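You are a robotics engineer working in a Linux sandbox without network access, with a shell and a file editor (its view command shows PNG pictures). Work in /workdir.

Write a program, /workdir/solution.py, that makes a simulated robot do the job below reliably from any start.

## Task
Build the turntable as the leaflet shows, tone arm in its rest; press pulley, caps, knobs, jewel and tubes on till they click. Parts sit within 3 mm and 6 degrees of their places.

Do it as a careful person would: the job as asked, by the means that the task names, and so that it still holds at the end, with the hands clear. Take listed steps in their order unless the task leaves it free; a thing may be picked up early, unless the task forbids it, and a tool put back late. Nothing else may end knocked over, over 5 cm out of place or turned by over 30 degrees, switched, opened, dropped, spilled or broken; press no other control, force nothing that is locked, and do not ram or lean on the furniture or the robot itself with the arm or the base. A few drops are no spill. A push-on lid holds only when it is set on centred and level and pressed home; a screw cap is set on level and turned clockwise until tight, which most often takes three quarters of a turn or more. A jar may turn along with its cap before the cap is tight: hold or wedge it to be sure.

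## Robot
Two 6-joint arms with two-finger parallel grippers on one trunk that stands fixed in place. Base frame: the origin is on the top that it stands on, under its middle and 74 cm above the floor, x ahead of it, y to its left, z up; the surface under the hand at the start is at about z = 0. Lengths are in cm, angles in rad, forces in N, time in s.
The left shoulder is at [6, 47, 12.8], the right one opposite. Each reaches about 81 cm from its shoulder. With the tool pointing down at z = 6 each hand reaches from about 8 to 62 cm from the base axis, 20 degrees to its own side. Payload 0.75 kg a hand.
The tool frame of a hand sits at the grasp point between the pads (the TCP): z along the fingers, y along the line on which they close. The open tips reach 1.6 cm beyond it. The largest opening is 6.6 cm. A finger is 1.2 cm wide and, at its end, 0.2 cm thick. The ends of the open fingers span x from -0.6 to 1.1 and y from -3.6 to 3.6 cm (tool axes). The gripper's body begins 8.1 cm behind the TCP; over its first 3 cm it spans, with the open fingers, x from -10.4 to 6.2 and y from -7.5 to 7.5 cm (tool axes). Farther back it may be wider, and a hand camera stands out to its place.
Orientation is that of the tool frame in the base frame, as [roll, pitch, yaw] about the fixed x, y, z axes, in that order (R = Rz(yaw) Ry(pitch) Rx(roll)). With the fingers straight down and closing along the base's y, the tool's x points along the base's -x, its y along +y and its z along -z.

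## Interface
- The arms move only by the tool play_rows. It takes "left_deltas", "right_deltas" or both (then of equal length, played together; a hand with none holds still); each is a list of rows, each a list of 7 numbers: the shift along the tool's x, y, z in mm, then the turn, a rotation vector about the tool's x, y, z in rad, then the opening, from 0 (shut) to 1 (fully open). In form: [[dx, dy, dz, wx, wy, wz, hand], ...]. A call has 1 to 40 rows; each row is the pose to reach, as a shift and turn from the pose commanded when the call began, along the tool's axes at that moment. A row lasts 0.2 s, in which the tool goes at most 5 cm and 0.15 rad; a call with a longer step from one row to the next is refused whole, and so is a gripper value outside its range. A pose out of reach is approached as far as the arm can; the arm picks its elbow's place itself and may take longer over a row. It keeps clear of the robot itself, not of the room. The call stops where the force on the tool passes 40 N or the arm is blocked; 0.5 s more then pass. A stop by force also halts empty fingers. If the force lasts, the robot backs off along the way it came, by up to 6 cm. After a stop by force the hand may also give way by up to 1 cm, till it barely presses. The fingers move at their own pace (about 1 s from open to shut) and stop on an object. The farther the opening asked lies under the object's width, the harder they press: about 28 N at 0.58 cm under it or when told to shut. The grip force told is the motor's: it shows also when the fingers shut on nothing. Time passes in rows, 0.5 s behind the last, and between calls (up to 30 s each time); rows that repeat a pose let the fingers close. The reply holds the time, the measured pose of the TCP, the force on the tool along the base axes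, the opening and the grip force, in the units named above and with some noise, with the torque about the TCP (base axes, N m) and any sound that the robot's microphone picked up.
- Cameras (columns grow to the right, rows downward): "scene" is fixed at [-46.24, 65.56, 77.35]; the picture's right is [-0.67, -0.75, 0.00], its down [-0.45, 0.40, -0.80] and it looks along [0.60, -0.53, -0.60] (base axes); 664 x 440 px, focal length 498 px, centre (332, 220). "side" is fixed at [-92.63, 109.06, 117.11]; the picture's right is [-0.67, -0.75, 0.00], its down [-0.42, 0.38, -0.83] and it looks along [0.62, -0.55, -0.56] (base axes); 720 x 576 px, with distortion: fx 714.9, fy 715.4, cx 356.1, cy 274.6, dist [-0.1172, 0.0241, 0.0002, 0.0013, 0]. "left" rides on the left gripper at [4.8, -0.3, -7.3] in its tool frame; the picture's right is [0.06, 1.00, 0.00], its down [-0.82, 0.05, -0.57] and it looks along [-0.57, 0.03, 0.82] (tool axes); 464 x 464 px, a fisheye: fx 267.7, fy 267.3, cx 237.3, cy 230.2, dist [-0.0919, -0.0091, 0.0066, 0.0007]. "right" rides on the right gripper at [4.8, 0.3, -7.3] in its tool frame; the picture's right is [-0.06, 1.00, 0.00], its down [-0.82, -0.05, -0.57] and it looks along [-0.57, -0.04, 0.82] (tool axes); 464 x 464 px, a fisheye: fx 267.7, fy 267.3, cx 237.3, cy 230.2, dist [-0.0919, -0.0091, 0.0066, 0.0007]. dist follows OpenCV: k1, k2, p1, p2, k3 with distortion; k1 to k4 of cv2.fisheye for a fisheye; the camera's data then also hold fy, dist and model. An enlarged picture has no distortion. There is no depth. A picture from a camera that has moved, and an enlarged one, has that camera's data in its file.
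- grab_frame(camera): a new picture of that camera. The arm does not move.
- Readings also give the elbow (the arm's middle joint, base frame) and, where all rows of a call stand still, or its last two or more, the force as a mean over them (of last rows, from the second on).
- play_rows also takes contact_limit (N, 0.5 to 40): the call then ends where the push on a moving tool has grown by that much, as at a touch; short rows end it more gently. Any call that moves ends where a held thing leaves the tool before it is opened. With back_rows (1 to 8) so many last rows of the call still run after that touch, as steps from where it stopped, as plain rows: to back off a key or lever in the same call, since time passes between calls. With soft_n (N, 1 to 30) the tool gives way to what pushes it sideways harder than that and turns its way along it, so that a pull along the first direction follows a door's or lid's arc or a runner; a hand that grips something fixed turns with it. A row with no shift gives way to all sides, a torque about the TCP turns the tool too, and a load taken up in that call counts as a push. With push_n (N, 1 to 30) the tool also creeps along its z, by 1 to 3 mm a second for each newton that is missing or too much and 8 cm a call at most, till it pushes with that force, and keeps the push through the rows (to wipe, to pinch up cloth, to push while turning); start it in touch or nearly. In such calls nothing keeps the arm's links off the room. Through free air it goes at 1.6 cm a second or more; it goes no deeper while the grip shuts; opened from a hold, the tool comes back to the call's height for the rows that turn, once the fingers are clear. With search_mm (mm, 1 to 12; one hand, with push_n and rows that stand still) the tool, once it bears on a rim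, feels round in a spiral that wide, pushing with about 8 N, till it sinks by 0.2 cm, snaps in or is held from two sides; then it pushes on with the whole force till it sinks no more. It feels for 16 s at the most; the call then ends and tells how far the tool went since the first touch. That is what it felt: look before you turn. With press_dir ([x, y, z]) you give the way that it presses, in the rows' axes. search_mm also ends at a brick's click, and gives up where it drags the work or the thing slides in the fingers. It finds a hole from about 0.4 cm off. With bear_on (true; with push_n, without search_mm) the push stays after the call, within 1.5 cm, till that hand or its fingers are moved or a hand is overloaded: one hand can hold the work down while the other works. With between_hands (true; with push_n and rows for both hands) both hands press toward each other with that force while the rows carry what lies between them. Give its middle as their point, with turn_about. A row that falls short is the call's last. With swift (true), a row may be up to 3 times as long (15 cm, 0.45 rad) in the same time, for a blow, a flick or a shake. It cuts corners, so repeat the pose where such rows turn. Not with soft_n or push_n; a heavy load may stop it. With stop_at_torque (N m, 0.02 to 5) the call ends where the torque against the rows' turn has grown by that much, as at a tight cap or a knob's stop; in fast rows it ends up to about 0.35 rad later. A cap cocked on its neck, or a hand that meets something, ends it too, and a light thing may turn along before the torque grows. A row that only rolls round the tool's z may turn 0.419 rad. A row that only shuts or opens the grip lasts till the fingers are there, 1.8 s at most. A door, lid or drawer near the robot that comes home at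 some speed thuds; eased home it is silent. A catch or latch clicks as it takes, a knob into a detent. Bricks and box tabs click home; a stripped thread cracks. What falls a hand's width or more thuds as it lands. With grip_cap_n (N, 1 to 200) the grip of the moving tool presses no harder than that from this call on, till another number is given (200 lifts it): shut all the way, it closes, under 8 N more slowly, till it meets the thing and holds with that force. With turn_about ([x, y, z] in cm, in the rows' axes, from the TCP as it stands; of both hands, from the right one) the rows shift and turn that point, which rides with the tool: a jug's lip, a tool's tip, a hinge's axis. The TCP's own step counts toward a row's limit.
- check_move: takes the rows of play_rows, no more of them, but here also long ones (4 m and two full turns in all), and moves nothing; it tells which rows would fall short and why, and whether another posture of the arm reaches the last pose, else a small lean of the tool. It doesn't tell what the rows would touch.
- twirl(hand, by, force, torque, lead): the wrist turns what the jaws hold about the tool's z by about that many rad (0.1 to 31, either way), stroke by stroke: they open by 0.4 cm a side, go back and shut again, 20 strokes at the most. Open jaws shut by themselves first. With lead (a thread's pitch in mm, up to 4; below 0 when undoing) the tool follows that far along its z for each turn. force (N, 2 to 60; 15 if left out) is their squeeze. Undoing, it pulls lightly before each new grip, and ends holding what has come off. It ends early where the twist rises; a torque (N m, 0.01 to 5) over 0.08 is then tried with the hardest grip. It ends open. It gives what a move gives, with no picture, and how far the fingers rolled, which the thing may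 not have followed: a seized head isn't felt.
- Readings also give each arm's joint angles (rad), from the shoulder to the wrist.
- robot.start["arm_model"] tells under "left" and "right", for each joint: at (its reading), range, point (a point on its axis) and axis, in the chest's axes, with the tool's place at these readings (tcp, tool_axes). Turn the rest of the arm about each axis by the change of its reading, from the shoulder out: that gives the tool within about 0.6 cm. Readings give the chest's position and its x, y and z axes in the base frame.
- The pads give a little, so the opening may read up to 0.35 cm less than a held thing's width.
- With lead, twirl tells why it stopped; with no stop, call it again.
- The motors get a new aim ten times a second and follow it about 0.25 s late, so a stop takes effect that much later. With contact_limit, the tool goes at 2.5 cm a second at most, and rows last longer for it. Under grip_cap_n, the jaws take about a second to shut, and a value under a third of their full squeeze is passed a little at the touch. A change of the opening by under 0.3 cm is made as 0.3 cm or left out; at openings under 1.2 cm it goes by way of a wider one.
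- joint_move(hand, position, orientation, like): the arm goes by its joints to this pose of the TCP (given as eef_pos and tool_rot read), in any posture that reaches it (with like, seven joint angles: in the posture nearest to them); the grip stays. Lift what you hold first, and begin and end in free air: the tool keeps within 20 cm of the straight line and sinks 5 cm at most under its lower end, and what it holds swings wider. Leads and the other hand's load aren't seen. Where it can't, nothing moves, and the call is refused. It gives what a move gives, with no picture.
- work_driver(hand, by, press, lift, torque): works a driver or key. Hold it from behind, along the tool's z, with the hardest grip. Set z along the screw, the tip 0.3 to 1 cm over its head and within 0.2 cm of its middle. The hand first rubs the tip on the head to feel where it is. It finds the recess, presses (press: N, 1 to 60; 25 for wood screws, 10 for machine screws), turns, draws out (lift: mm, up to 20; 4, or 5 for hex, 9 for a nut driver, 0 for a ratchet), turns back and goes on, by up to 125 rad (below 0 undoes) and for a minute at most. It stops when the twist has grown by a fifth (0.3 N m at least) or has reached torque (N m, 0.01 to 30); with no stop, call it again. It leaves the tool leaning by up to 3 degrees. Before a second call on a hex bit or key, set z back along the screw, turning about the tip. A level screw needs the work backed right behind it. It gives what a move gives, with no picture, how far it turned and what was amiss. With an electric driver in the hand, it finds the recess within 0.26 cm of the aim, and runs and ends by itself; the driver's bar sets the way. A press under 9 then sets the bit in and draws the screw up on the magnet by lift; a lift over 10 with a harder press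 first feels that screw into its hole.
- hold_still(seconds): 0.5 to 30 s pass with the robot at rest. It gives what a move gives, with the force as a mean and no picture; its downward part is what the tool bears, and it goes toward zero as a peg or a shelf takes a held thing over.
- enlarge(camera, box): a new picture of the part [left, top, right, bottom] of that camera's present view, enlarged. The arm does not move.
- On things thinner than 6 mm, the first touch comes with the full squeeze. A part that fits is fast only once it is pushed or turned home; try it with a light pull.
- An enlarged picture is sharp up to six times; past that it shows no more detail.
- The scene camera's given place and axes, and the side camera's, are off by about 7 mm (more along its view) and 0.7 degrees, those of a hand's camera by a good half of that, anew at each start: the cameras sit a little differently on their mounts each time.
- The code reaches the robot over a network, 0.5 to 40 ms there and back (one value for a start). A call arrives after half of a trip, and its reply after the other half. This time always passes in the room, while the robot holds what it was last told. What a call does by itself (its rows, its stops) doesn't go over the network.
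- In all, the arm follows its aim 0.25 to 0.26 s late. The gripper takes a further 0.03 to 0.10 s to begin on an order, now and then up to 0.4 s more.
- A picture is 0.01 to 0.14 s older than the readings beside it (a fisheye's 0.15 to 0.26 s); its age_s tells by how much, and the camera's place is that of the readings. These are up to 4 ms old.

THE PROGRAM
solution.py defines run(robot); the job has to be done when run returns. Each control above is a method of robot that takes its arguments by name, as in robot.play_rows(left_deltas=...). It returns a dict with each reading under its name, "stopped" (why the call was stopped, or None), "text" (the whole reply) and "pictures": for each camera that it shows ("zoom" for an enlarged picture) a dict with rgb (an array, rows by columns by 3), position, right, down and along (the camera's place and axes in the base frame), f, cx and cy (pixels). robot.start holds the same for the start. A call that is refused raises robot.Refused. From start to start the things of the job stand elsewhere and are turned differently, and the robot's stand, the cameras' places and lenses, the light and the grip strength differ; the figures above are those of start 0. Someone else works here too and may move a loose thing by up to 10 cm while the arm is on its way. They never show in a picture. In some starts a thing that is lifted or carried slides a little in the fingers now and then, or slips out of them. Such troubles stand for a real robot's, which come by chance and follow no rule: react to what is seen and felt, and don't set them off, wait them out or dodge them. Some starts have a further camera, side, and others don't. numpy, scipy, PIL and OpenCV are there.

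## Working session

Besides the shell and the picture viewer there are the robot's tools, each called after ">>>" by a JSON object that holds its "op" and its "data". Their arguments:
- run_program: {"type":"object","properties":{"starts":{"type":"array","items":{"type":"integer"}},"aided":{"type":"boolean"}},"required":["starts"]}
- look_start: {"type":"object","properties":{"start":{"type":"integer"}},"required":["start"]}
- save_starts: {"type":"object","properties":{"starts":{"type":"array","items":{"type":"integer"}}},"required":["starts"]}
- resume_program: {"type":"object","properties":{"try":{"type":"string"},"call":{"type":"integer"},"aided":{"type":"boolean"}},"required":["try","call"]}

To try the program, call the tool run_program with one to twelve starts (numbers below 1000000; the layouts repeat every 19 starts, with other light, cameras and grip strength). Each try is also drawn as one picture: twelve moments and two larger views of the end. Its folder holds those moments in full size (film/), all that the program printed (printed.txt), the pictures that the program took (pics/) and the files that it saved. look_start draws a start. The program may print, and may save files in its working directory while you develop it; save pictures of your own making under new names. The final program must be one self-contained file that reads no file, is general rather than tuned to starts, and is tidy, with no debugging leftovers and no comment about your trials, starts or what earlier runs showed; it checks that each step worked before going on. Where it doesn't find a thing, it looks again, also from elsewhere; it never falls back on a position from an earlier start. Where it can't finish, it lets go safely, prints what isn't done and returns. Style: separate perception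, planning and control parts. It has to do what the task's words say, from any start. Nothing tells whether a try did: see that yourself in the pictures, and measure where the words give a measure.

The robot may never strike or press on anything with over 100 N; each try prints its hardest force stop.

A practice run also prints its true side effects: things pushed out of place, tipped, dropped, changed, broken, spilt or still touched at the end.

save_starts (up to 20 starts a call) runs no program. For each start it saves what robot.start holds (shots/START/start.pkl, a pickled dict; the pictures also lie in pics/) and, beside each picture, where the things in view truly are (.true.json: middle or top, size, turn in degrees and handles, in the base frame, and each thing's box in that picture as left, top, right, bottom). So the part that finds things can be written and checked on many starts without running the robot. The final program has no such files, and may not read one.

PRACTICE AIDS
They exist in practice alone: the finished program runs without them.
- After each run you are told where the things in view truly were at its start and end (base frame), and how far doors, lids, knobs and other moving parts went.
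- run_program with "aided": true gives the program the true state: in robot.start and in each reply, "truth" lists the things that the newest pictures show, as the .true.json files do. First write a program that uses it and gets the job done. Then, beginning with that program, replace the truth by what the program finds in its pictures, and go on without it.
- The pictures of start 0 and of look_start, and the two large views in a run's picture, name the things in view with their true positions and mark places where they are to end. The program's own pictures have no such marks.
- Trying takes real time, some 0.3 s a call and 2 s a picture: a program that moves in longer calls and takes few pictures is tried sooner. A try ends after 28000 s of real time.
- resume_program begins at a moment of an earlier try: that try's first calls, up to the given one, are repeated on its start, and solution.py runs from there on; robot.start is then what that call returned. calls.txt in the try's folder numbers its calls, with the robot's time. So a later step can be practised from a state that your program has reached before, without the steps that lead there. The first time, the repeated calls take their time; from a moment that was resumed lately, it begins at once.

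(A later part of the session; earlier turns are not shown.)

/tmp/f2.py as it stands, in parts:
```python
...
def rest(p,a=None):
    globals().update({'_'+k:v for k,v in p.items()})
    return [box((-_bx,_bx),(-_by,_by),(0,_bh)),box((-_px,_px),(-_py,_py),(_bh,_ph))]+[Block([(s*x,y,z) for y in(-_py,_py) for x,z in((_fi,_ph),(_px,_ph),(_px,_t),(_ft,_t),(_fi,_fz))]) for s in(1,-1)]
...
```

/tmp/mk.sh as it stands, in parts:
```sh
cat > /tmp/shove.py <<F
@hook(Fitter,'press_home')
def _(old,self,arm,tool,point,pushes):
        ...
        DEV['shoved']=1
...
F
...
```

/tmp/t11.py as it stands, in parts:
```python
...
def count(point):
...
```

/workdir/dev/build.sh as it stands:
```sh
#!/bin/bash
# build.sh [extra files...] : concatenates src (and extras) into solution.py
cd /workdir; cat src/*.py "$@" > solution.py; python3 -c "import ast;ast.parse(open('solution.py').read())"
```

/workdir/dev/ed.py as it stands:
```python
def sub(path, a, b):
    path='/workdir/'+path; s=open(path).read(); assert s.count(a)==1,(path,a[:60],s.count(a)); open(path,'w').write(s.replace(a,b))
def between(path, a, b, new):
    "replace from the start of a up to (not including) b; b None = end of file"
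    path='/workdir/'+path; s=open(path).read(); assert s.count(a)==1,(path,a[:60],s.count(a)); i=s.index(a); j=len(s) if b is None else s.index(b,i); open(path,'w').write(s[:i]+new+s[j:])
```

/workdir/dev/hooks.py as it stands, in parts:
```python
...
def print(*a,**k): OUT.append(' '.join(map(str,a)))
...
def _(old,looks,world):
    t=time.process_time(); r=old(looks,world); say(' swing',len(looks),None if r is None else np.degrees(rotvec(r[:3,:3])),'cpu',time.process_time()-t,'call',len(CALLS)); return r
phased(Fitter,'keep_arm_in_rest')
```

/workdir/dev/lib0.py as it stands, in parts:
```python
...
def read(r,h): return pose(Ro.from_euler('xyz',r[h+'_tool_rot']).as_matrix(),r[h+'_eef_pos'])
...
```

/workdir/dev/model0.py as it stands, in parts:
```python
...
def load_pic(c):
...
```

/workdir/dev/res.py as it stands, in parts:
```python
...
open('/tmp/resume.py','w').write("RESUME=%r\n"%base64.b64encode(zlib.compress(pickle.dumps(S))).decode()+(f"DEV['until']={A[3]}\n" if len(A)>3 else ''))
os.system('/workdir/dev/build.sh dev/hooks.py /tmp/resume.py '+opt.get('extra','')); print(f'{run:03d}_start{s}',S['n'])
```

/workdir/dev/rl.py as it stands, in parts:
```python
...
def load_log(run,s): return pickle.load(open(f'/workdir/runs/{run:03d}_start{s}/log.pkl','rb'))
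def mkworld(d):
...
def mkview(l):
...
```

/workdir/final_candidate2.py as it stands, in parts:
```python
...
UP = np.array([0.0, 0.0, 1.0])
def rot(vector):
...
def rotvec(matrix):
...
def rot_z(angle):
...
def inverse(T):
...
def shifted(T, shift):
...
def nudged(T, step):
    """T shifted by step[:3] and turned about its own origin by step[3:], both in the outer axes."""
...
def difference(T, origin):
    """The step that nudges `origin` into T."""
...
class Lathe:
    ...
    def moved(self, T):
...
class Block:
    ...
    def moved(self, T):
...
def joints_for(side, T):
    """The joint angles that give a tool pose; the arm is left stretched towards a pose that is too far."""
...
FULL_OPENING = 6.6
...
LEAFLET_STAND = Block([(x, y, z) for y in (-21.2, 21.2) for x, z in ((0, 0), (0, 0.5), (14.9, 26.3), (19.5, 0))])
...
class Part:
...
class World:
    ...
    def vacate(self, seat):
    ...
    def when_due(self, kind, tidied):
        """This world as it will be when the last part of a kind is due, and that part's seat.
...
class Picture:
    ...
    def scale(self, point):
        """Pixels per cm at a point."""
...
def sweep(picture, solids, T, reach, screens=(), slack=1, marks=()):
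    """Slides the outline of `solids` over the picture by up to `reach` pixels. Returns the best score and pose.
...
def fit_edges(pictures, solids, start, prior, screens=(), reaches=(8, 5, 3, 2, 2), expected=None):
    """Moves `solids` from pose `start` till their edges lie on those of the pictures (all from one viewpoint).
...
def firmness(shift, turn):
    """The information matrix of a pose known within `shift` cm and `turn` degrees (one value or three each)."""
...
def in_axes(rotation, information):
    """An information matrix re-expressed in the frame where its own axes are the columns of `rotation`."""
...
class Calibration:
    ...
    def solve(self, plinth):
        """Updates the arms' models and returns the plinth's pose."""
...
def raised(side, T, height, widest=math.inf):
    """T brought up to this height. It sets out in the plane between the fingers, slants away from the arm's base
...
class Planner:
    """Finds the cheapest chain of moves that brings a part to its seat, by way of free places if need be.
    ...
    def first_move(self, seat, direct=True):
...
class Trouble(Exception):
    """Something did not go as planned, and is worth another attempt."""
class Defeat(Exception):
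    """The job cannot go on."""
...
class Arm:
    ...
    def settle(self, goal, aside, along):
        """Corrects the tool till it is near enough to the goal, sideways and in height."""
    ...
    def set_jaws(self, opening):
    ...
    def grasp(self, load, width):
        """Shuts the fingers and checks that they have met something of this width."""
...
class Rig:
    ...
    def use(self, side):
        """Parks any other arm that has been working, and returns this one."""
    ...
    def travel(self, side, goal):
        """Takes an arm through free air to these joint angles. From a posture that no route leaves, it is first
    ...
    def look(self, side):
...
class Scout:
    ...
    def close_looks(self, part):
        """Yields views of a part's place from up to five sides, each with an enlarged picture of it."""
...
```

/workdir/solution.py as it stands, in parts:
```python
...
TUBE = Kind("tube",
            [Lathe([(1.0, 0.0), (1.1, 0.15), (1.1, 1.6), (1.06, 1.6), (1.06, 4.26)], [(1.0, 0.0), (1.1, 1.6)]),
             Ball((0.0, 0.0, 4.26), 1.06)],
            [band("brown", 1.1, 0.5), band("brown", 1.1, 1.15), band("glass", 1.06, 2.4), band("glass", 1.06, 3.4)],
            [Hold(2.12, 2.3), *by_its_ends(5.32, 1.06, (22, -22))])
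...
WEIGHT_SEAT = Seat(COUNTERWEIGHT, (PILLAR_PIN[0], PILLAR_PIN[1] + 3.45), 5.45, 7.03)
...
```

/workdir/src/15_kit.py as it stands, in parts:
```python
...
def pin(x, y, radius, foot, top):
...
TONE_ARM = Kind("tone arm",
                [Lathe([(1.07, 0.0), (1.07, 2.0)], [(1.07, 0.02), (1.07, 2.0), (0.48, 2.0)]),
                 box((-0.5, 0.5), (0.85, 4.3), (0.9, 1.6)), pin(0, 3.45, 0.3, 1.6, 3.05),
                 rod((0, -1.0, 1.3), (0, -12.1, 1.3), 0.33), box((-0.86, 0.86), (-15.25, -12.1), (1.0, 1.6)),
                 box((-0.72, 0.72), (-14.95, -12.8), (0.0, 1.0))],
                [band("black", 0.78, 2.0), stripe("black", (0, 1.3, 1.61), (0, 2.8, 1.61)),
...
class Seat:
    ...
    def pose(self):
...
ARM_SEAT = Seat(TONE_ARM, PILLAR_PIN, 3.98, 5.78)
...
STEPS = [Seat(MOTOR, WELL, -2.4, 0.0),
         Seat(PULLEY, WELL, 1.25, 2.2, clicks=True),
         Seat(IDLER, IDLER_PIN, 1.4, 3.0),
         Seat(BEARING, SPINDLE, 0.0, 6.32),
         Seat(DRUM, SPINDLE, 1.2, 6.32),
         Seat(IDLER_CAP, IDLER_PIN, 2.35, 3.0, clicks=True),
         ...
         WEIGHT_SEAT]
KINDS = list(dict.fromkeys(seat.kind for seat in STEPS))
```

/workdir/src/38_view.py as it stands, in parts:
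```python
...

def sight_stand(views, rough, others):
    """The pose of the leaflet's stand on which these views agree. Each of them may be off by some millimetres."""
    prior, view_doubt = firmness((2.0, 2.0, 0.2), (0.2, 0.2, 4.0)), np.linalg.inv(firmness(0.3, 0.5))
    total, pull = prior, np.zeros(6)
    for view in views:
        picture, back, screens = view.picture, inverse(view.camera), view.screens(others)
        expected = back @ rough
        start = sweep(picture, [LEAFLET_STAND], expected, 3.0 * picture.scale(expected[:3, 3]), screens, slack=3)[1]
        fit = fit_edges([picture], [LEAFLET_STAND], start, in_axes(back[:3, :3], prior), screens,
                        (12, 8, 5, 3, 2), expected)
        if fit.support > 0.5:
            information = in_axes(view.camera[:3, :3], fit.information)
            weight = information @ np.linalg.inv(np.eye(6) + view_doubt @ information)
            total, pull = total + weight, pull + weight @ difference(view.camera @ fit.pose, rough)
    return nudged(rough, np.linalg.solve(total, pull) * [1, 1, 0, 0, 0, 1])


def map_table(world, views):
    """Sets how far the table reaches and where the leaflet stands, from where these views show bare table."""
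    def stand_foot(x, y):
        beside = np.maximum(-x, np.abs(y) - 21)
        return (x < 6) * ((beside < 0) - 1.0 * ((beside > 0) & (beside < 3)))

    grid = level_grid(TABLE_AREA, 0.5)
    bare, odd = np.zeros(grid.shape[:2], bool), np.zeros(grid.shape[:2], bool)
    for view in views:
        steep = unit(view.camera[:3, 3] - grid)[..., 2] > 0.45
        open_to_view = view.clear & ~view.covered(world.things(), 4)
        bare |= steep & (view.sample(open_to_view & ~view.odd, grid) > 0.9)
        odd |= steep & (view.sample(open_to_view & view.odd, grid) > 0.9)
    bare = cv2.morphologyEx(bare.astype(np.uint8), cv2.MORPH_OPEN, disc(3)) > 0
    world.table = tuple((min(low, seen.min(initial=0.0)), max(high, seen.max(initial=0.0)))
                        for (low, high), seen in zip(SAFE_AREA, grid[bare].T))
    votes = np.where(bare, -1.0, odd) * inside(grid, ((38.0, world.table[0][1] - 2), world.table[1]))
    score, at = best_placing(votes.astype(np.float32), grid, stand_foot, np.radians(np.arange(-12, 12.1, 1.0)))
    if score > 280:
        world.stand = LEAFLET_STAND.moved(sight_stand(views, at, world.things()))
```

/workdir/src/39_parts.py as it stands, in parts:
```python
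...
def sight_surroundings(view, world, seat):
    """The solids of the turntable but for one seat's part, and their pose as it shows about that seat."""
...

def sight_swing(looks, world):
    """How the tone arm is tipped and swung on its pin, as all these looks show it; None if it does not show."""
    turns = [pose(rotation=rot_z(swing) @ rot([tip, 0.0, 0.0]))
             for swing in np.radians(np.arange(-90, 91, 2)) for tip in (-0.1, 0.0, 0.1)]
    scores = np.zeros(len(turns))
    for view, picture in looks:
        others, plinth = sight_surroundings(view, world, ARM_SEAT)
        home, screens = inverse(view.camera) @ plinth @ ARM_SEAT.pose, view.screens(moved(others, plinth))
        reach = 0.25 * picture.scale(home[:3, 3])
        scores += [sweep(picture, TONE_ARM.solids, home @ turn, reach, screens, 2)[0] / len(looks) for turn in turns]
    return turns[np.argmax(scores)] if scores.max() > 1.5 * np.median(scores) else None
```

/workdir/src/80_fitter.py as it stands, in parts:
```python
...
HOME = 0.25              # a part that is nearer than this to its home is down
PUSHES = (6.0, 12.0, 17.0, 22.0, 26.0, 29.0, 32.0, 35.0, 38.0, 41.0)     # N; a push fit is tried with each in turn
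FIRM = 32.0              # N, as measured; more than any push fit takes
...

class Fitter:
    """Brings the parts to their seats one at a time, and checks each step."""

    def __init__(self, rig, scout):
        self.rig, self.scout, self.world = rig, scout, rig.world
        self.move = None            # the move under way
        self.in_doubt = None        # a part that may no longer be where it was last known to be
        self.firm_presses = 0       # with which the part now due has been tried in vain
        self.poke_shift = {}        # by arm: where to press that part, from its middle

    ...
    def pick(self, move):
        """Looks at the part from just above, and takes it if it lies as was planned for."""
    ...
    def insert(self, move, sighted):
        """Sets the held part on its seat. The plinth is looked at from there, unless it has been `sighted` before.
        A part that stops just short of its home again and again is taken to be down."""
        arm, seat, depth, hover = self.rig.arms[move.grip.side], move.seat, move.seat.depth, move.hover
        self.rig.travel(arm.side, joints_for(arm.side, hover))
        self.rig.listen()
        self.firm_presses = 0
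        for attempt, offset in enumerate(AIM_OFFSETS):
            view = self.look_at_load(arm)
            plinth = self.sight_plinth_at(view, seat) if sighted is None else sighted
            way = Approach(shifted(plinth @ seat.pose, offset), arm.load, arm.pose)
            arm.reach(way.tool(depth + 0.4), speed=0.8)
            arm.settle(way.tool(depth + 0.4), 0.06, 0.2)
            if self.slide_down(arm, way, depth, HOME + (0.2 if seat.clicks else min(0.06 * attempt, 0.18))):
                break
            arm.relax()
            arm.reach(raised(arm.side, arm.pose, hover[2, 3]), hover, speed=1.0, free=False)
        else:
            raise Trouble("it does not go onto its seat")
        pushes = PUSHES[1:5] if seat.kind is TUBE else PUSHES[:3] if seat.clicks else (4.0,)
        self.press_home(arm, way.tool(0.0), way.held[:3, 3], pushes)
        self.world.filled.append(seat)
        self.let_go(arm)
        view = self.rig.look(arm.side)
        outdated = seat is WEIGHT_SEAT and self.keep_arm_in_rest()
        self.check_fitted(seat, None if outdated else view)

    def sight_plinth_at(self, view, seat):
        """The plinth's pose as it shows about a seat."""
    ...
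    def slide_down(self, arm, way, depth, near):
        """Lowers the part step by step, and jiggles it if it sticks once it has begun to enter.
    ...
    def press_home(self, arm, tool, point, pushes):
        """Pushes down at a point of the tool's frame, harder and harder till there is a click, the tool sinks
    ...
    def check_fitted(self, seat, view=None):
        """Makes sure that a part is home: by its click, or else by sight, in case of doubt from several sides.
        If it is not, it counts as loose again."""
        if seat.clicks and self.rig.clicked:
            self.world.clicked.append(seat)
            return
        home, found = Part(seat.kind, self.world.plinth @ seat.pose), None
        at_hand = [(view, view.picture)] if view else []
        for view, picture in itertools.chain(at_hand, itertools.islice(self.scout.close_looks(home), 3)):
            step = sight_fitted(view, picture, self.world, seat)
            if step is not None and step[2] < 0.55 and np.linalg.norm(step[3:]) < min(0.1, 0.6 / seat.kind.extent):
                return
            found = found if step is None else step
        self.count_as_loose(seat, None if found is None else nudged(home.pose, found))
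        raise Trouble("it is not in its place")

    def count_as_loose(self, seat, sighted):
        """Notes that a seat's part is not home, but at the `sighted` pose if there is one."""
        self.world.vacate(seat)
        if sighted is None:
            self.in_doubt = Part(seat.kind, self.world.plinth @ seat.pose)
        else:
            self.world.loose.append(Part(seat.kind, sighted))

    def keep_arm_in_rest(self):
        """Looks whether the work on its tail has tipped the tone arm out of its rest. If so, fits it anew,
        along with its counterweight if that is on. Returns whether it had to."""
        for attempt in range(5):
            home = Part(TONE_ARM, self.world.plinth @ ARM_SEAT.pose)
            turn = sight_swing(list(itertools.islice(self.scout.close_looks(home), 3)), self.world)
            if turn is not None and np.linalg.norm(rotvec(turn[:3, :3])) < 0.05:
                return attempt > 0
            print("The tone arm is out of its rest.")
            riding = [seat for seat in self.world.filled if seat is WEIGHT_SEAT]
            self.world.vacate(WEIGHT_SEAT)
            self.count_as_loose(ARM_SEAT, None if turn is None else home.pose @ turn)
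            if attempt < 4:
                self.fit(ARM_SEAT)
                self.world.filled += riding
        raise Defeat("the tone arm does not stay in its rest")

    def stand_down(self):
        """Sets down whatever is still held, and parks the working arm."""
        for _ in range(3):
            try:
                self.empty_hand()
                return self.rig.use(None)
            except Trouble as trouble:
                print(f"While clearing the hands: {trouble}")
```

```bash
cd /workdir && cat > /tmp/e.py <<'E'
exec(open('/workdir/dev/ed.py').read())
s=open('src/80_fitter.py').read()
a=s.index("        self.count_as_loose(seat, None if found"); b=s.index("    def stand_down")
s=s[:a]+'''        self.world.vacate(seat)
        if found is None:
            self.in_doubt = home
        else:
            self.world.loose.append(Part(seat.kind, nudged(home.pose, found)))
        raise Trouble("it is not in its place")

    def keep_arm_in_rest(self):
        """Looks whether the work on its tail has tipped the tone arm out of its rest, and puts it back if so.
        Returns whether it had to."""
        for attempt in itertools.count():
            home = Part(TONE_ARM, self.world.plinth @ ARM_SEAT.pose)
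            angles = sight_swing(list(itertools.islice(self.scout.close_looks(home), 3)), self.world)
            if angles and np.all(np.abs(angles) < IN_REST):
                return attempt > 0
            if not angles or attempt == 5:
                self.world.vacate(ARM_SEAT)
                raise Defeat("the tone arm is not seen in its rest")
            print("The tone arm is out of its rest; putting it back")
            self.lift_into_rest(*angles)

    def lift_into_rest(self, swing, tip):
        """Takes the tone arm by its hub and swings it over into its rest. The hub stays on its pin."""
        part = Part(TONE_ARM, self.world.plinth @ swung(swing, tip))
        without = self.world.when_due(TONE_ARM, False)[0]
        move = Planner(without, part, self.rig.in_reach, collections.Counter()).first_move(ARM_SEAT)
        if not (move and move.seat):
            self.world.vacate(ARM_SEAT)
            raise Defeat("the tone arm cannot be reached")
        arm, held = self.rig.use(move.grip.side), inverse(move.pick) @ part.pose
        arm.jaws = move.grip.opening / FULL_OPENING
        self.rig.travel(arm.side, joints_for(arm.side, raised(arm.side, move.pick, move.pick[2, 3] + 4.5)))
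        plinth = self.sight_plinth_at(self.rig.look(arm.side), ARM_SEAT)
        above, start, *over = (shifted(plinth @ swung(*angles), rise * UP) @ inverse(held) for *angles, rise in (
            (swing, tip, 2.5), (swing, tip, 0.0), (swing, 0.05, 0.8), (0.0, 0.05, 0.8), (0.0, 0.0, 0.1)))
        try:
            arm.reach(above, start, speed=1.5)
            arm.settle(start, 0.08, 0.1)
            arm.grasp(Part(TONE_ARM, held), move.grip.hold.width)
            for tool in over:
                arm.reach(tool, speed=0.3, free=False)
        finally:
            arm.set_jaws(move.grip.opening)
            arm.reach(raised(arm.side, arm.pose, start[2, 3] + 4.5), free=False)

'''+s[b:]
open('src/80_fitter.py','w').write(s)
sub('src/80_fitter.py','PUSHES = (6.0','IN_REST = 0.06           # rad; a tone arm that is swung and tipped by less lies between the cheeks of its rest\nPUSHES = (6.0')
s=open('src/39_parts.py').read()
s=s[:s.index("def sight_swing")]+'''def sight_swing(looks, world):
    """The angles by which the tone arm is swung and tipped, as all these looks show it; None if it does not show."""
    options = list(itertools.product(np.radians(np.arange(-90, 91, 2)), (-0.05, 0.0, 0.05, 0.1)))
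    scores = np.zeros(len(options))
    for view, picture in looks:
        others, plinth = sight_surroundings(view, world, ARM_SEAT)
        at, screens = inverse(view.camera) @ plinth, view.screens(moved(others, plinth))
        reach = 0.25 * picture.scale((at @ ARM_SEAT.pose)[:3, 3])
        scores += [sweep(picture, TONE_ARM.solids, at @ swung(*angles), reach, screens, 2)[0] for angles in options]
    return options[np.argmax(scores)] if scores.max() > 1.5 * np.median(scores) else None


'''
open('src/39_parts.py','w').write(s)
sub('src/15_kit.py','''KINDS = list(dict.fromkeys(seat.kind for seat in STEPS))
''','''KINDS = list(dict.fromkeys(seat.kind for seat in STEPS))


def swung(swing, tip):
    """The pose of the tone arm when it is swung about its pin, and its head tipped up, by these angles."""
    return ARM_SEAT.pose @ pose(rotation=rot_z(swing) @ rot([-tip, 0.0, 0.0]))
''')
sub('dev/hooks.py',"np.degrees(rotvec(r[:3,:3])),'cpu'","np.degrees(r),'cpu'")
E
python3 /tmp/e.py; cat > /tmp/s1.py <<'E'
exec(open('/workdir/dev/rl.py').read())
import sys
def scores_of(Z):
    options = list(itertools.product(np.radians(np.arange(-90, 91, 2)), (-0.05, 0.0, 0.05, 0.1))); S=[]
    for l in Z:
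        view=mkview(l); world=mkworld(l['world']); picture=load_pic(l['zoom'])
        others, plinth = sight_surroundings(view, world, ARM_SEAT)
        at, screens = inverse(view.camera) @ plinth, view.screens(moved(others, plinth))
        reach = 0.25 * picture.scale((at @ ARM_SEAT.pose)[:3, 3])
        S.append([sweep(picture, TONE_ARM.solids, at @ swung(*angles), reach, screens, 2)[0] for angles in options])
    return np.array(options),np.array(S)
for a in sys.argv[1:]:
    run,s=map(int,a.split('/'))
    Z=[l for l in load_log(run,s) if l['what']=='zoom' and l['step']>=18 and abs(l['radius']-TONE_ARM.extent-2)<1e-6 and 18 in l['world']['filled']] if 0 else [l for l in load_log(run,s) if l['what']=='zoom' and abs(l['radius']-TONE_ARM.extent-2)<1e-6 and 18 in l['world']['filled']]
    for i in range(0,len(Z)-2,3):
        O,S=scores_of(Z[i:i+3]); m=S.mean(0); home=np.all(np.abs(O)<.06,1)
        print(a,Z[i]['n'],np.degrees(O[m.argmax()]).round(0),'home %.2f other %.2f median %.2f'%(m[home].max(),m[~home].max(),np.median(m)),[np.degrees(O[x.argmax()]).round(0).tolist() for x in S])
E
python3 /tmp/s1.py 54/115 55/115 | head; bash /tmp/mk.sh -7 54 115
```

```text
54/115 491 [0. 0.] home 0.78 other 0.76 median 0.41 [[0.0, 3.0], [0.0, 0.0], [-2.0, 6.0]]
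55/115 496 [-8.  6.] home 0.66 other 0.77 median 0.41 [[-10.0, 0.0], [-8.0, 6.0], [-8.0, 3.0]]
55/115 1214 [0. 6.] home 0.76 other 0.77 median 0.45 [[2.0, 6.0], [-2.0, 6.0], [-2.0, 6.0]]
55/115 1559 [0. 3.] home 0.76 other 0.75 median 0.40 [[0.0, 3.0], [-4.0, 6.0], [-2.0, 6.0]]
55/115 1579 [0. 0.] home 0.75 other 0.73 median 0.43 [[2.0, 6.0], [0.0, 0.0], [-2.0, 6.0]]
55/115 1628 [0. 6.] home 0.76 other 0.77 median 0.44 [[0.0, 3.0], [-4.0, 6.0], [-2.0, 6.0]]
55/115 2016 [0. 3.] home 0.76 other 0.75 median 0.40 [[2.0, 6.0], [-4.0, 6.0], [-2.0, 6.0]]
054_start115 470
```

>>> {"op": "resume_program", "data": {"try": "054_start115", "call": 470, "aided": true}}

```text
start 115: the program ran to its end; ended at 975 s after 31 calls; force stops 0; side effects: none; picture: runs/056_start115/film.png
truly, at the start (base frame, cm): turntable plinth middle [31.6, -2.2, 5.5], turned -92.0 degrees; motor middle [23.4, 26.9, 2.3], turned -127.0 degrees; idler wheel middle [14.6, 2.2, 0.5], turned 172.0 degrees; thrust bearing middle [16.2, 26.1, 0.6], turned -74.0 degrees; drive drum middle [16.9, 35.8, 1.3], turned 58.0 degrees; platter middle [41.1, 33.9, 1.9], turned -103.0 degrees; counterweight middle [8.5, -15.9, 0.7], turned 97.0 degrees; arm rest middle [55.1, -29.8, 2.9], turned -40.0 degrees; arm pillar middle [35.4, -32.4, 2.9], turned 100.0 degrees; capacitor middle [9.5, -20.3, 1.9], turned 125.0 degrees; tone arm middle [24.5, -40.0, 1.6], turned -171.0 degrees; motor pulley middle [8.4, -34.3, 0.7], turned 110.0 degrees; idler cap middle [34.4, -51.9, 0.6], turned 56.0 degrees; spindle cap middle [60.2, -29.2, 0.7], turned -126.0 degrees; lamp jewel middle [44.7, -24.7, 0.7], turned 111.0 degrees; plain knob middle [41.3, -29.6, 0.9], turned 76.0 degrees
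truly, at the end (base frame, cm): turntable plinth middle [31.6, -2.3, 5.5], turned -93.0 degrees; motor middle [32.7, 10.6, 4.5], turned -144.0 degrees; idler wheel middle [34.5, 8.8, 6.5], turned 170.0 degrees; thrust bearing middle [32.4, 4.7, 5.2], turned -92.0 degrees; drive drum middle [32.4, 4.7, 7.0], turned 25.0 degrees; platter middle [32.4, 4.7, 8.1], turned -151.0 degrees; counterweight middle [40.1, -8.8, 11.0], turned 20.0 degrees; arm rest middle [27.8, -8.3, 7.5], turned 87.0 degrees; arm pillar middle [36.8, -8.7, 7.5], turned 127.0 degrees; capacitor middle [40.3, -3.8, 6.5], turned 152.0 degrees; tone arm middle [31.3, -8.5, 10.1], turned -92.0 degrees; motor pulley middle [32.7, 10.6, 6.5], turned 165.0 degrees; idler cap middle [34.5, 8.8, 7.5], turned 112.0 degrees; spindle cap middle [32.4, 4.7, 10.8], turned -144.0 degrees; lamp jewel middle [22.5, -3.7, 5.5], turned 168.0 degrees; plain knob middle [24.0, 13.0, 5.7], turned 135.0 degrees
The turntable is built.
```

```bash
cd /workdir && cat > dev/ta.sh <<'E'
# ta.sh RUN : the tone arm's story in a resumed run
awk '/^ down/{p=1} p' /workdir/runs/$1_start*/dev.txt | sed -E 's/^   true [0-9]+ /true /; s/counterweight/cw/; s/arm pillar \[[^]]*\] y[-0-9.]+/pil/' | uniq | cut -c1-130 | head -${2:-16}
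E
bash dev/ta.sh 056
```

```text
 down [-0.01, -0.01, 1.89] [0.97, 0.17] [0.16, -0.04]
true cw [40.1, -8.8, 11.0] y20.0 t0 pil t0 tone arm [31.3, -8.5, 10.1] y-92.0 t0
 swing 3 [0.0, 0.0] cpu 4.45 call 500
 after 0.58 0.12 [-0.0, -0.01, -0.02] [0.0, -0.0, 0.0]
rss MB 220
The turntable is built.
```

```bash
cd /workdir && cat > /tmp/e.py <<'E'
exec(open('/workdir/dev/ed.py').read())
s=open('src/38_view.py').read()
a=s.index("def sight_stand"); b=s.index("def map_table")
s=s[:a]+'''def agreed_step(rough, prior, sightings, doubt):
    """The step from a rough pose on which several sightings agree: (camera's pose, fit) each, and each of them
    perhaps off by `doubt` (cm, degrees) as a whole."""
    total, pull = prior, np.zeros(6)
    for camera, fit in sightings:
        information = in_axes(camera[:3, :3], fit.information)
        weight = information @ np.linalg.inv(np.eye(6) + np.linalg.inv(firmness(*doubt)) @ information)
        total, pull = total + weight, pull + weight @ difference(camera @ fit.pose, rough)
    return np.linalg.solve(total, pull)


def sight_stand(views, rough, others):
    """The pose of the leaflet's stand on which these views agree."""
    prior, sightings = firmness((2.0, 2.0, 0.2), (0.2, 0.2, 4.0)), []
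    for view in views:
        picture, back, screens = view.picture, inverse(view.camera), view.screens(others)
        expected = back @ rough
        start = sweep(picture, [LEAFLET_STAND], expected, 3.0 * picture.scale(expected[:3, 3]), screens, slack=3)[1]
        fit = fit_edges([picture], [LEAFLET_STAND], start, in_axes(back[:3, :3], prior), screens,
                        (12, 8, 5, 3, 2), expected)
        if fit.support > 0.5:
            sightings.append((view.camera, fit))
    return nudged(rough, agreed_step(rough, prior, sightings, (0.3, 0.5)) * [1, 1, 0, 0, 0, 1])


'''+s[b:]
open('src/38_view.py','w').write(s)
s=open('src/39_parts.py').read()
s=s[:s.index("def sight_swing")]+'''def sight_swing(looks, world):
    """The angles by which the tone arm is swung and tipped, as all these looks show it; None if it does not show."""
    options = [swung(swing, tip) for swing in np.radians(np.arange(-90, 91, 2)) for tip in (-0.05, 0.0, 0.08)]
    scenes, scores = [], np.zeros(len(options))
    for view, picture in looks:
        others, plinth = sight_surroundings(view, world, ARM_SEAT)
        at, screens = inverse(view.camera) @ plinth, view.screens(moved(others, plinth))
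        scores += [sweep(picture, TONE_ARM.solids, at @ option, 2, screens, 2)[0] for option in options]
        scenes.append((picture, at, screens))
    rough, prior, sightings = options[np.argmax(scores)], firmness(0.15, 3.0), []
    for picture, at, screens in scenes:
        fit = fit_edges([picture], TONE_ARM.solids, at @ rough, in_axes(at[:3, :3], prior), screens)
        if fit.support > 0.35:
            sightings.append((inverse(at), fit))
    tail = nudged(rough, agreed_step(rough, prior, sightings, (0.1, 0.3)))[:3, 1]
    return (math.atan2(-tail[0], tail[1]), -tail[2]) if sightings else None


'''
open('src/39_parts.py','w').write(s)
E
python3 /tmp/e.py; cat > /tmp/s1.py <<'E'
exec(open('/workdir/dev/rl.py').read())
import sys
G=sight_swing.__globals__; oa=G['agreed_step']
def ag(rough,prior,S,d):
    print('  rough',np.degrees(difference(rough,ARM_SEAT.pose)[[5,3]]).round(0),[(round(f.support,2),*np.degrees(difference(c@f.pose,ARM_SEAT.pose)[[5,3]]).round(1).tolist()) for c,f in S],end=' '); return oa(rough,prior,S,d)
G['agreed_step']=ag
for a in sys.argv[1:]:
    run,s=map(int,a.split('/'))
    Z=[l for l in load_log(run,s) if l['what']=='zoom' and abs(l['radius']-TONE_ARM.extent-2)<1e-6 and 18 in l['world']['filled']]
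    for i in range(0,len(Z)-2,3):
        r=sight_swing([(mkview(l),load_pic(l['zoom'])) for l in Z[i:i+3]],mkworld(Z[i]['world'])); print(a,Z[i]['n'],r and np.degrees(r).round(1))
E
python3 /tmp/s1.py 54/115 55/115 56/115| head; sed -i 's/-0.4\*UP/-0.6*UP/g' /tmp/mk.sh; bash /tmp/mk.sh -7 54 115
```

```text
  rough [0. 0.] [(0.58, -0.1, -0.4), (0.51, 0.1, -0.1), (0.55, -0.0, 0.1)] 54/115 491 [-0.1  0.5]
  rough [-8. -5.] [(0.55, -7.8, -4.7), (0.52, -8.0, -4.3), (0.6, -7.8, -4.6)] 55/115 496 [-8.   4.5]
  rough [ 0. -5.] [(0.53, 0.9, -3.9), (0.46, -1.9, -2.5), (0.54, -0.9, -4.2)] 55/115 1214 [-0.4  1.2]
  rough [ 0. -5.] [(0.6, 1.0, -3.7), (0.48, -2.0, -2.7), (0.56, -0.9, -4.4)] 55/115 1559 [-0.3  0.8]
  rough [0. 0.] [(0.54, -0.3, -0.3), (0.47, -0.3, -0.1), (0.51, -0.3, 0.1)] 55/115 1579 [-0.4  0.4]
  rough [ 0. -5.] [(0.56, 0.5, -3.9), (0.46, -2.0, -2.4), (0.55, -1.3, -4.2)] 55/115 1628 [-0.8  1.3]
  rough [0. 0.] [(0.57, -0.2, -0.2), (0.5, -0.2, 0.1), (0.55, -0.2, -0.3)] 55/115 2016 [-0.3  0.2]
  rough [0. 0.] [(0.59, 0.5, -0.1), (0.51, 0.3, -0.3), (0.53, 0.5, -0.1)] 56/115 493 [0.5 0.1]
054_start115 470
```

>>> {"op": "resume_program", "data": {"try": "054_start115", "call": 470, "aided": true}}

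```text
start 115: the program ran to its end; ended at 973 s after 29 calls; force stops 0; side effects: none; picture: runs/057_start115/film.png
truly, at the start (base frame, cm): turntable plinth middle [31.6, -2.2, 5.5], turned -92.0 degrees; motor middle [23.4, 26.9, 2.3], turned -127.0 degrees; idler wheel middle [14.6, 2.2, 0.5], turned 172.0 degrees; thrust bearing middle [16.2, 26.1, 0.6], turned -74.0 degrees; drive drum middle [16.9, 35.8, 1.3], turned 58.0 degrees; platter middle [41.1, 33.9, 1.9], turned -103.0 degrees; counterweight middle [8.5, -15.9, 0.7], turned 97.0 degrees; arm rest middle [55.1, -29.8, 2.9], turned -40.0 degrees; arm pillar middle [35.4, -32.4, 2.9], turned 100.0 degrees; capacitor middle [9.5, -20.3, 1.9], turned 125.0 degrees; tone arm middle [24.5, -40.0, 1.6], turned -171.0 degrees; motor pulley middle [8.4, -34.3, 0.7], turned 110.0 degrees; idler cap middle [34.4, -51.9, 0.6], turned 56.0 degrees; spindle cap middle [60.2, -29.2, 0.7], turned -126.0 degrees; lamp jewel middle [44.7, -24.7, 0.7], turned 111.0 degrees; plain knob middle [41.3, -29.6, 0.9], turned 76.0 degrees
truly, at the end (base frame, cm): turntable plinth middle [31.6, -2.3, 5.5], turned -93.0 degrees; platter middle [32.4, 4.7, 8.1], turned -151.0 degrees; counterweight middle [40.1, -8.8, 11.0], turned 20.0 degrees; arm rest middle [27.8, -8.3, 7.5], turned 87.0 degrees; arm pillar middle [36.8, -8.7, 7.5], turned 125.0 degrees; capacitor middle [40.3, -3.8, 6.5], turned 152.0 degrees; tone arm middle [31.3, -8.5, 10.1], turned -92.0 degrees; spindle cap middle [32.4, 4.7, 10.8], turned -144.0 degrees; lamp jewel middle [22.5, -3.7, 5.5], turned 168.0 degrees; plain knob middle [24.0, 13.0, 5.7], turned 135.0 degrees; plain knob middle [22.8, -15.7, 5.7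], turned -66.0 degrees; plain knob middle [27.2, -15.9, 5.7], turned 157.0 degrees; vacuum tube middle [31.7, -16.1, 7.3], turned 145.0 degrees; vacuum tube middle [39.5, -16.4, 7.3], turned -105.0 degrees; vacuum tube middle [35.6, -16.3, 7.3], turned -178.0 degrees
The turntable is built.
```

```bash
cd /workdir && bash dev/ta.sh 057
```

```text
 down [-0.01, -0.01, 1.8] [1.12, 0.22] [0.08, -0.02]
true cw [40.1, -8.8, 11.0] y20.0 t0 pil t0 tone arm [31.3, -8.5, 10.1] y-92.0 t0
 swing 3 [0.0, 1.14] cpu 3.66 call 498
 after 0.59 0.09 [-0.01, 0.0, -0.02] [-0.0, -0.0, -0.0]
rss MB 221
The turntable is built.
```

```bash
cd /workdir && bash /tmp/mk.sh -13 54 115
```

```text
054_start115 470
```

>>> {"op": "resume_program", "data": {"try": "054_start115", "call": 470, "aided": true}}

```text
start 115: the program ran to its end; ended at 1037 s after 62 calls; force stops 0; side effects: none; picture: runs/058_start115/film.png
truly, at the start (base frame, cm): turntable plinth middle [31.6, -2.2, 5.5], turned -92.0 degrees; motor middle [23.4, 26.9, 2.3], turned -127.0 degrees; idler wheel middle [14.6, 2.2, 0.5], turned 172.0 degrees; thrust bearing middle [16.2, 26.1, 0.6], turned -74.0 degrees; drive drum middle [16.9, 35.8, 1.3], turned 58.0 degrees; platter middle [41.1, 33.9, 1.9], turned -103.0 degrees; counterweight middle [8.5, -15.9, 0.7], turned 97.0 degrees; arm rest middle [55.1, -29.8, 2.9], turned -40.0 degrees; arm pillar middle [35.4, -32.4, 2.9], turned 100.0 degrees; capacitor middle [9.5, -20.3, 1.9], turned 125.0 degrees; tone arm middle [24.5, -40.0, 1.6], turned -171.0 degrees; motor pulley middle [8.4, -34.3, 0.7], turned 110.0 degrees; idler cap middle [34.4, -51.9, 0.6], turned 56.0 degrees; spindle cap middle [60.2, -29.2, 0.7], turned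 -126.0 degrees; lamp jewel middle [44.7, -24.7, 0.7], turned 111.0 degrees; plain knob middle [41.3, -29.6, 0.9], turned 76.0 degrees
truly, at the end (base frame, cm): turntable plinth middle [31.6, -2.3, 5.5], turned -93.0 degrees; platter middle [32.4, 4.7, 8.1], turned -151.0 degrees; counterweight middle [40.3, -8.7, 11.0], turned 23.0 degrees; arm rest middle [27.8, -8.3, 7.5], turned 87.0 degrees; arm pillar middle [36.9, -8.7, 7.5], turned 122.0 degrees; capacitor middle [40.3, -3.8, 6.5], turned 152.0 degrees; tone arm middle [31.4, -8.5, 10.1], turned -92.0 degrees; spindle cap middle [32.4, 4.7, 10.8], turned -144.0 degrees; lamp jewel middle [22.5, -3.7, 5.5], turned 168.0 degrees; plain knob middle [24.0, 13.0, 5.7], turned 135.0 degrees; plain knob middle [22.8, -15.7, 5.7], turned -66.0 degrees; plain knob middle [27.2, -15.9, 5.7], turned 157.0 degrees; vacuum tube middle [31.7, -16.1, 7.3], turned 145.0 degrees; vacuum tube middle [39.5, -16.4, 7.3], turned -105.0 degrees; vacuum tube middle [35.6, -16.3, 7.3], turned -178.0 degrees
The turntable is built.
```

```bash
cd /workdir && bash dev/ta.sh 058; bash /tmp/mk.sh 12 54 115
```

```text
 down [-0.02, -0.08, 1.83] [0.97, 0.19] [0.05, 0.02]
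true cw [40.2, -9.6, 11.0] y11.0 t1 pil t0 tone arm [31.6, -7.4, 10.1] y-104.0 t1
 swing 3 [-12.03, -0.14] cpu 3.71 call 503
The tone arm is out of its rest; putting it back
true cw [40.2, -9.6, 11.0] y11.0 t1 pil t0 tone arm [31.6, -7.4, 10.1] y-104.0 t1
true cw [40.3, -8.7, 11.0] y23.0 t0 pil t0 tone arm [31.4, -8.5, 10.1] y-92.0 t0
 swing 3 [-0.02, 1.25] cpu 3.87 call 528
true cw [40.3, -8.7, 11.0] y23.0 t0 pil t0 tone arm [31.4, -8.5, 10.1] y-92.0 t0
 after 0.52 0.07 [0.03, 0.03, 0.21] [-1.0, -0.0, 0.0]
rss MB 247
The turntable is built.
054_start115 470
```

>>> {"op": "resume_program", "data": {"try": "054_start115", "call": 470, "aided": true}}

```text
start 115: the program ran to its end; ended at 1035 s after 58 calls; force stops 0; side effects: none; picture: runs/059_start115/film.png
truly, at the start (base frame, cm): turntable plinth middle [31.6, -2.2, 5.5], turned -92.0 degrees; motor middle [23.4, 26.9, 2.3], turned -127.0 degrees; idler wheel middle [14.6, 2.2, 0.5], turned 172.0 degrees; thrust bearing middle [16.2, 26.1, 0.6], turned -74.0 degrees; drive drum middle [16.9, 35.8, 1.3], turned 58.0 degrees; platter middle [41.1, 33.9, 1.9], turned -103.0 degrees; counterweight middle [8.5, -15.9, 0.7], turned 97.0 degrees; arm rest middle [55.1, -29.8, 2.9], turned -40.0 degrees; arm pillar middle [35.4, -32.4, 2.9], turned 100.0 degrees; capacitor middle [9.5, -20.3, 1.9], turned 125.0 degrees; tone arm middle [24.5, -40.0, 1.6], turned -171.0 degrees; motor pulley middle [8.4, -34.3, 0.7], turned 110.0 degrees; idler cap middle [34.4, -51.9, 0.6], turned 56.0 degrees; spindle cap middle [60.2, -29.2, 0.7], turned -126.0 degrees; lamp jewel middle [44.7, -24.7, 0.7], turned 111.0 degrees; plain knob middle [41.3, -29.6, 0.9], turned 76.0 degrees
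truly, at the end (base frame, cm): turntable plinth middle [31.6, -2.3, 5.5], turned -93.0 degrees; platter middle [32.4, 4.7, 8.1], turned -151.0 degrees; counterweight middle [40.2, -8.7, 11.0], turned 29.0 degrees; arm rest middle [27.8, -8.3, 7.5], turned 88.0 degrees; arm pillar middle [36.8, -8.7, 7.5], turned 128.0 degrees; capacitor middle [40.3, -3.8, 6.5], turned 152.0 degrees; tone arm middle [31.4, -8.5, 10.1], turned -92.0 degrees; spindle cap middle [32.4, 4.7, 10.8], turned -144.0 degrees; lamp jewel middle [22.5, -3.7, 5.5], turned 168.0 degrees; plain knob middle [24.0, 13.0, 5.7], turned 135.0 degrees; plain knob middle [22.8, -15.7, 5.7], turned -66.0 degrees; plain knob middle [27.2, -15.9, 5.7], turned 157.0 degrees; vacuum tube middle [31.7, -16.1, 7.3], turned 145.0 degrees; vacuum tube middle [39.5, -16.4, 7.3], turned -105.0 degrees; vacuum tube middle [35.6, -16.3, 7.3], turned -178.0 degrees
The turntable is built.
```

```bash
cd /workdir && bash dev/ta.sh 059
```

```text
 down [0.04, -0.03, 2.03] [1.04, 0.31, -0.01] [0.37, -0.41]
true cw [40.1, -8.3, 11.2] y37.0 t3 pil t0 tone arm [31.4, -9.3, 9.9] y-84.0 t3
 swing 3 [8.68, -0.48] cpu 3.74 call 501
The tone arm is out of its rest; putting it back
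true cw [40.1, -8.3, 11.2] y37.0 t3 pil t0 tone arm [31.4, -9.3, 9.9] y-84.0 t3
true cw [40.2, -8.7, 11.0] y29.0 t0 pil t0 tone arm [31.4, -8.5, 10.1] y-92.0 t0
 swing 3 [0.18, 1.11] cpu 3.72 call 524
true cw [40.2, -8.7, 11.0] y29.0 t0 pil t0 tone arm [31.4, -8.5, 10.1] y-92.0 t0
 after 0.52 0.11 [-0.01, 0.01, 0.18] [-1.0, -1.0, 0.0]
rss MB 248
The turntable is built.
```

```bash
cd /workdir && cat > /tmp/e.py <<'E'
exec(open('/workdir/dev/ed.py').read())
sub('src/80_fitter.py','''            if self.slide_down(arm, way, depth, HOME + (0.2 if seat.clicks else min(0.06 * attempt, 0.18))):
''','''            leeway = 0.2 if seat.clicks or seat is WEIGHT_SEAT else min(0.06 * attempt, 0.18)
            if self.slide_down(arm, way, depth, HOME + leeway):
''')
sub('src/80_fitter.py','''        pushes = PUSHES[1:5] if seat.kind is TUBE else PUSHES[:3] if seat.clicks else (4.0,)
        self.press_home(arm, way.tool(0.0), way.held[:3, 3], pushes)
''','''        self.press_home(arm, way.tool(0.0), way.held[:3, 3], pushes_in_grip(seat))
''')
sub('src/80_fitter.py','''class Fitter:
''','''def pushes_in_grip(seat):
    """How hard a part is pushed while it is still held. A push on the counterweight would tip the tone arm."""
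    if seat.clicks:
        return PUSHES[1:5] if seat.kind is TUBE else PUSHES[:3]
    return () if seat is WEIGHT_SEAT else (4.0,)


class Fitter:
''')
E
python3 /tmp/e.py; bash dev/build.sh; cp solution.py final_candidate3.py; awk 'length>120' solution.py | wc -l; grep -c hook solution.py; cat src/00_head.py
```

```text
0
0
"""Builds the turntable kit in the order of its leaflet.

Models:      the shapes of the plinth, the parts, the arms and the furniture.
Perception:  fits those shapes to the edges in the hand cameras' pictures. Views of the plinth calibrate the arms.
Planning:    chooses arm, hold and route for each part, with a stop on the table if it has to change hands or turn over.
Control:     looks round, takes each part, guides it onto its seat, presses the push fits till they click and checks
             the other parts by sight. A part that has been moved or lost is looked for again.

Lengths are in cm, angles in rad and forces in N. Poses are 4 x 4 matrices, in the base frame unless said otherwise.
"""

import bisect
import collections
import copy
import functools
import itertools
import math
import re
from dataclasses import dataclass, field

import cv2
import numpy as np
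from scipy.optimize import least_squares
from scipy.spatial import ConvexHull
from scipy.spatial.transform import Rotation
```

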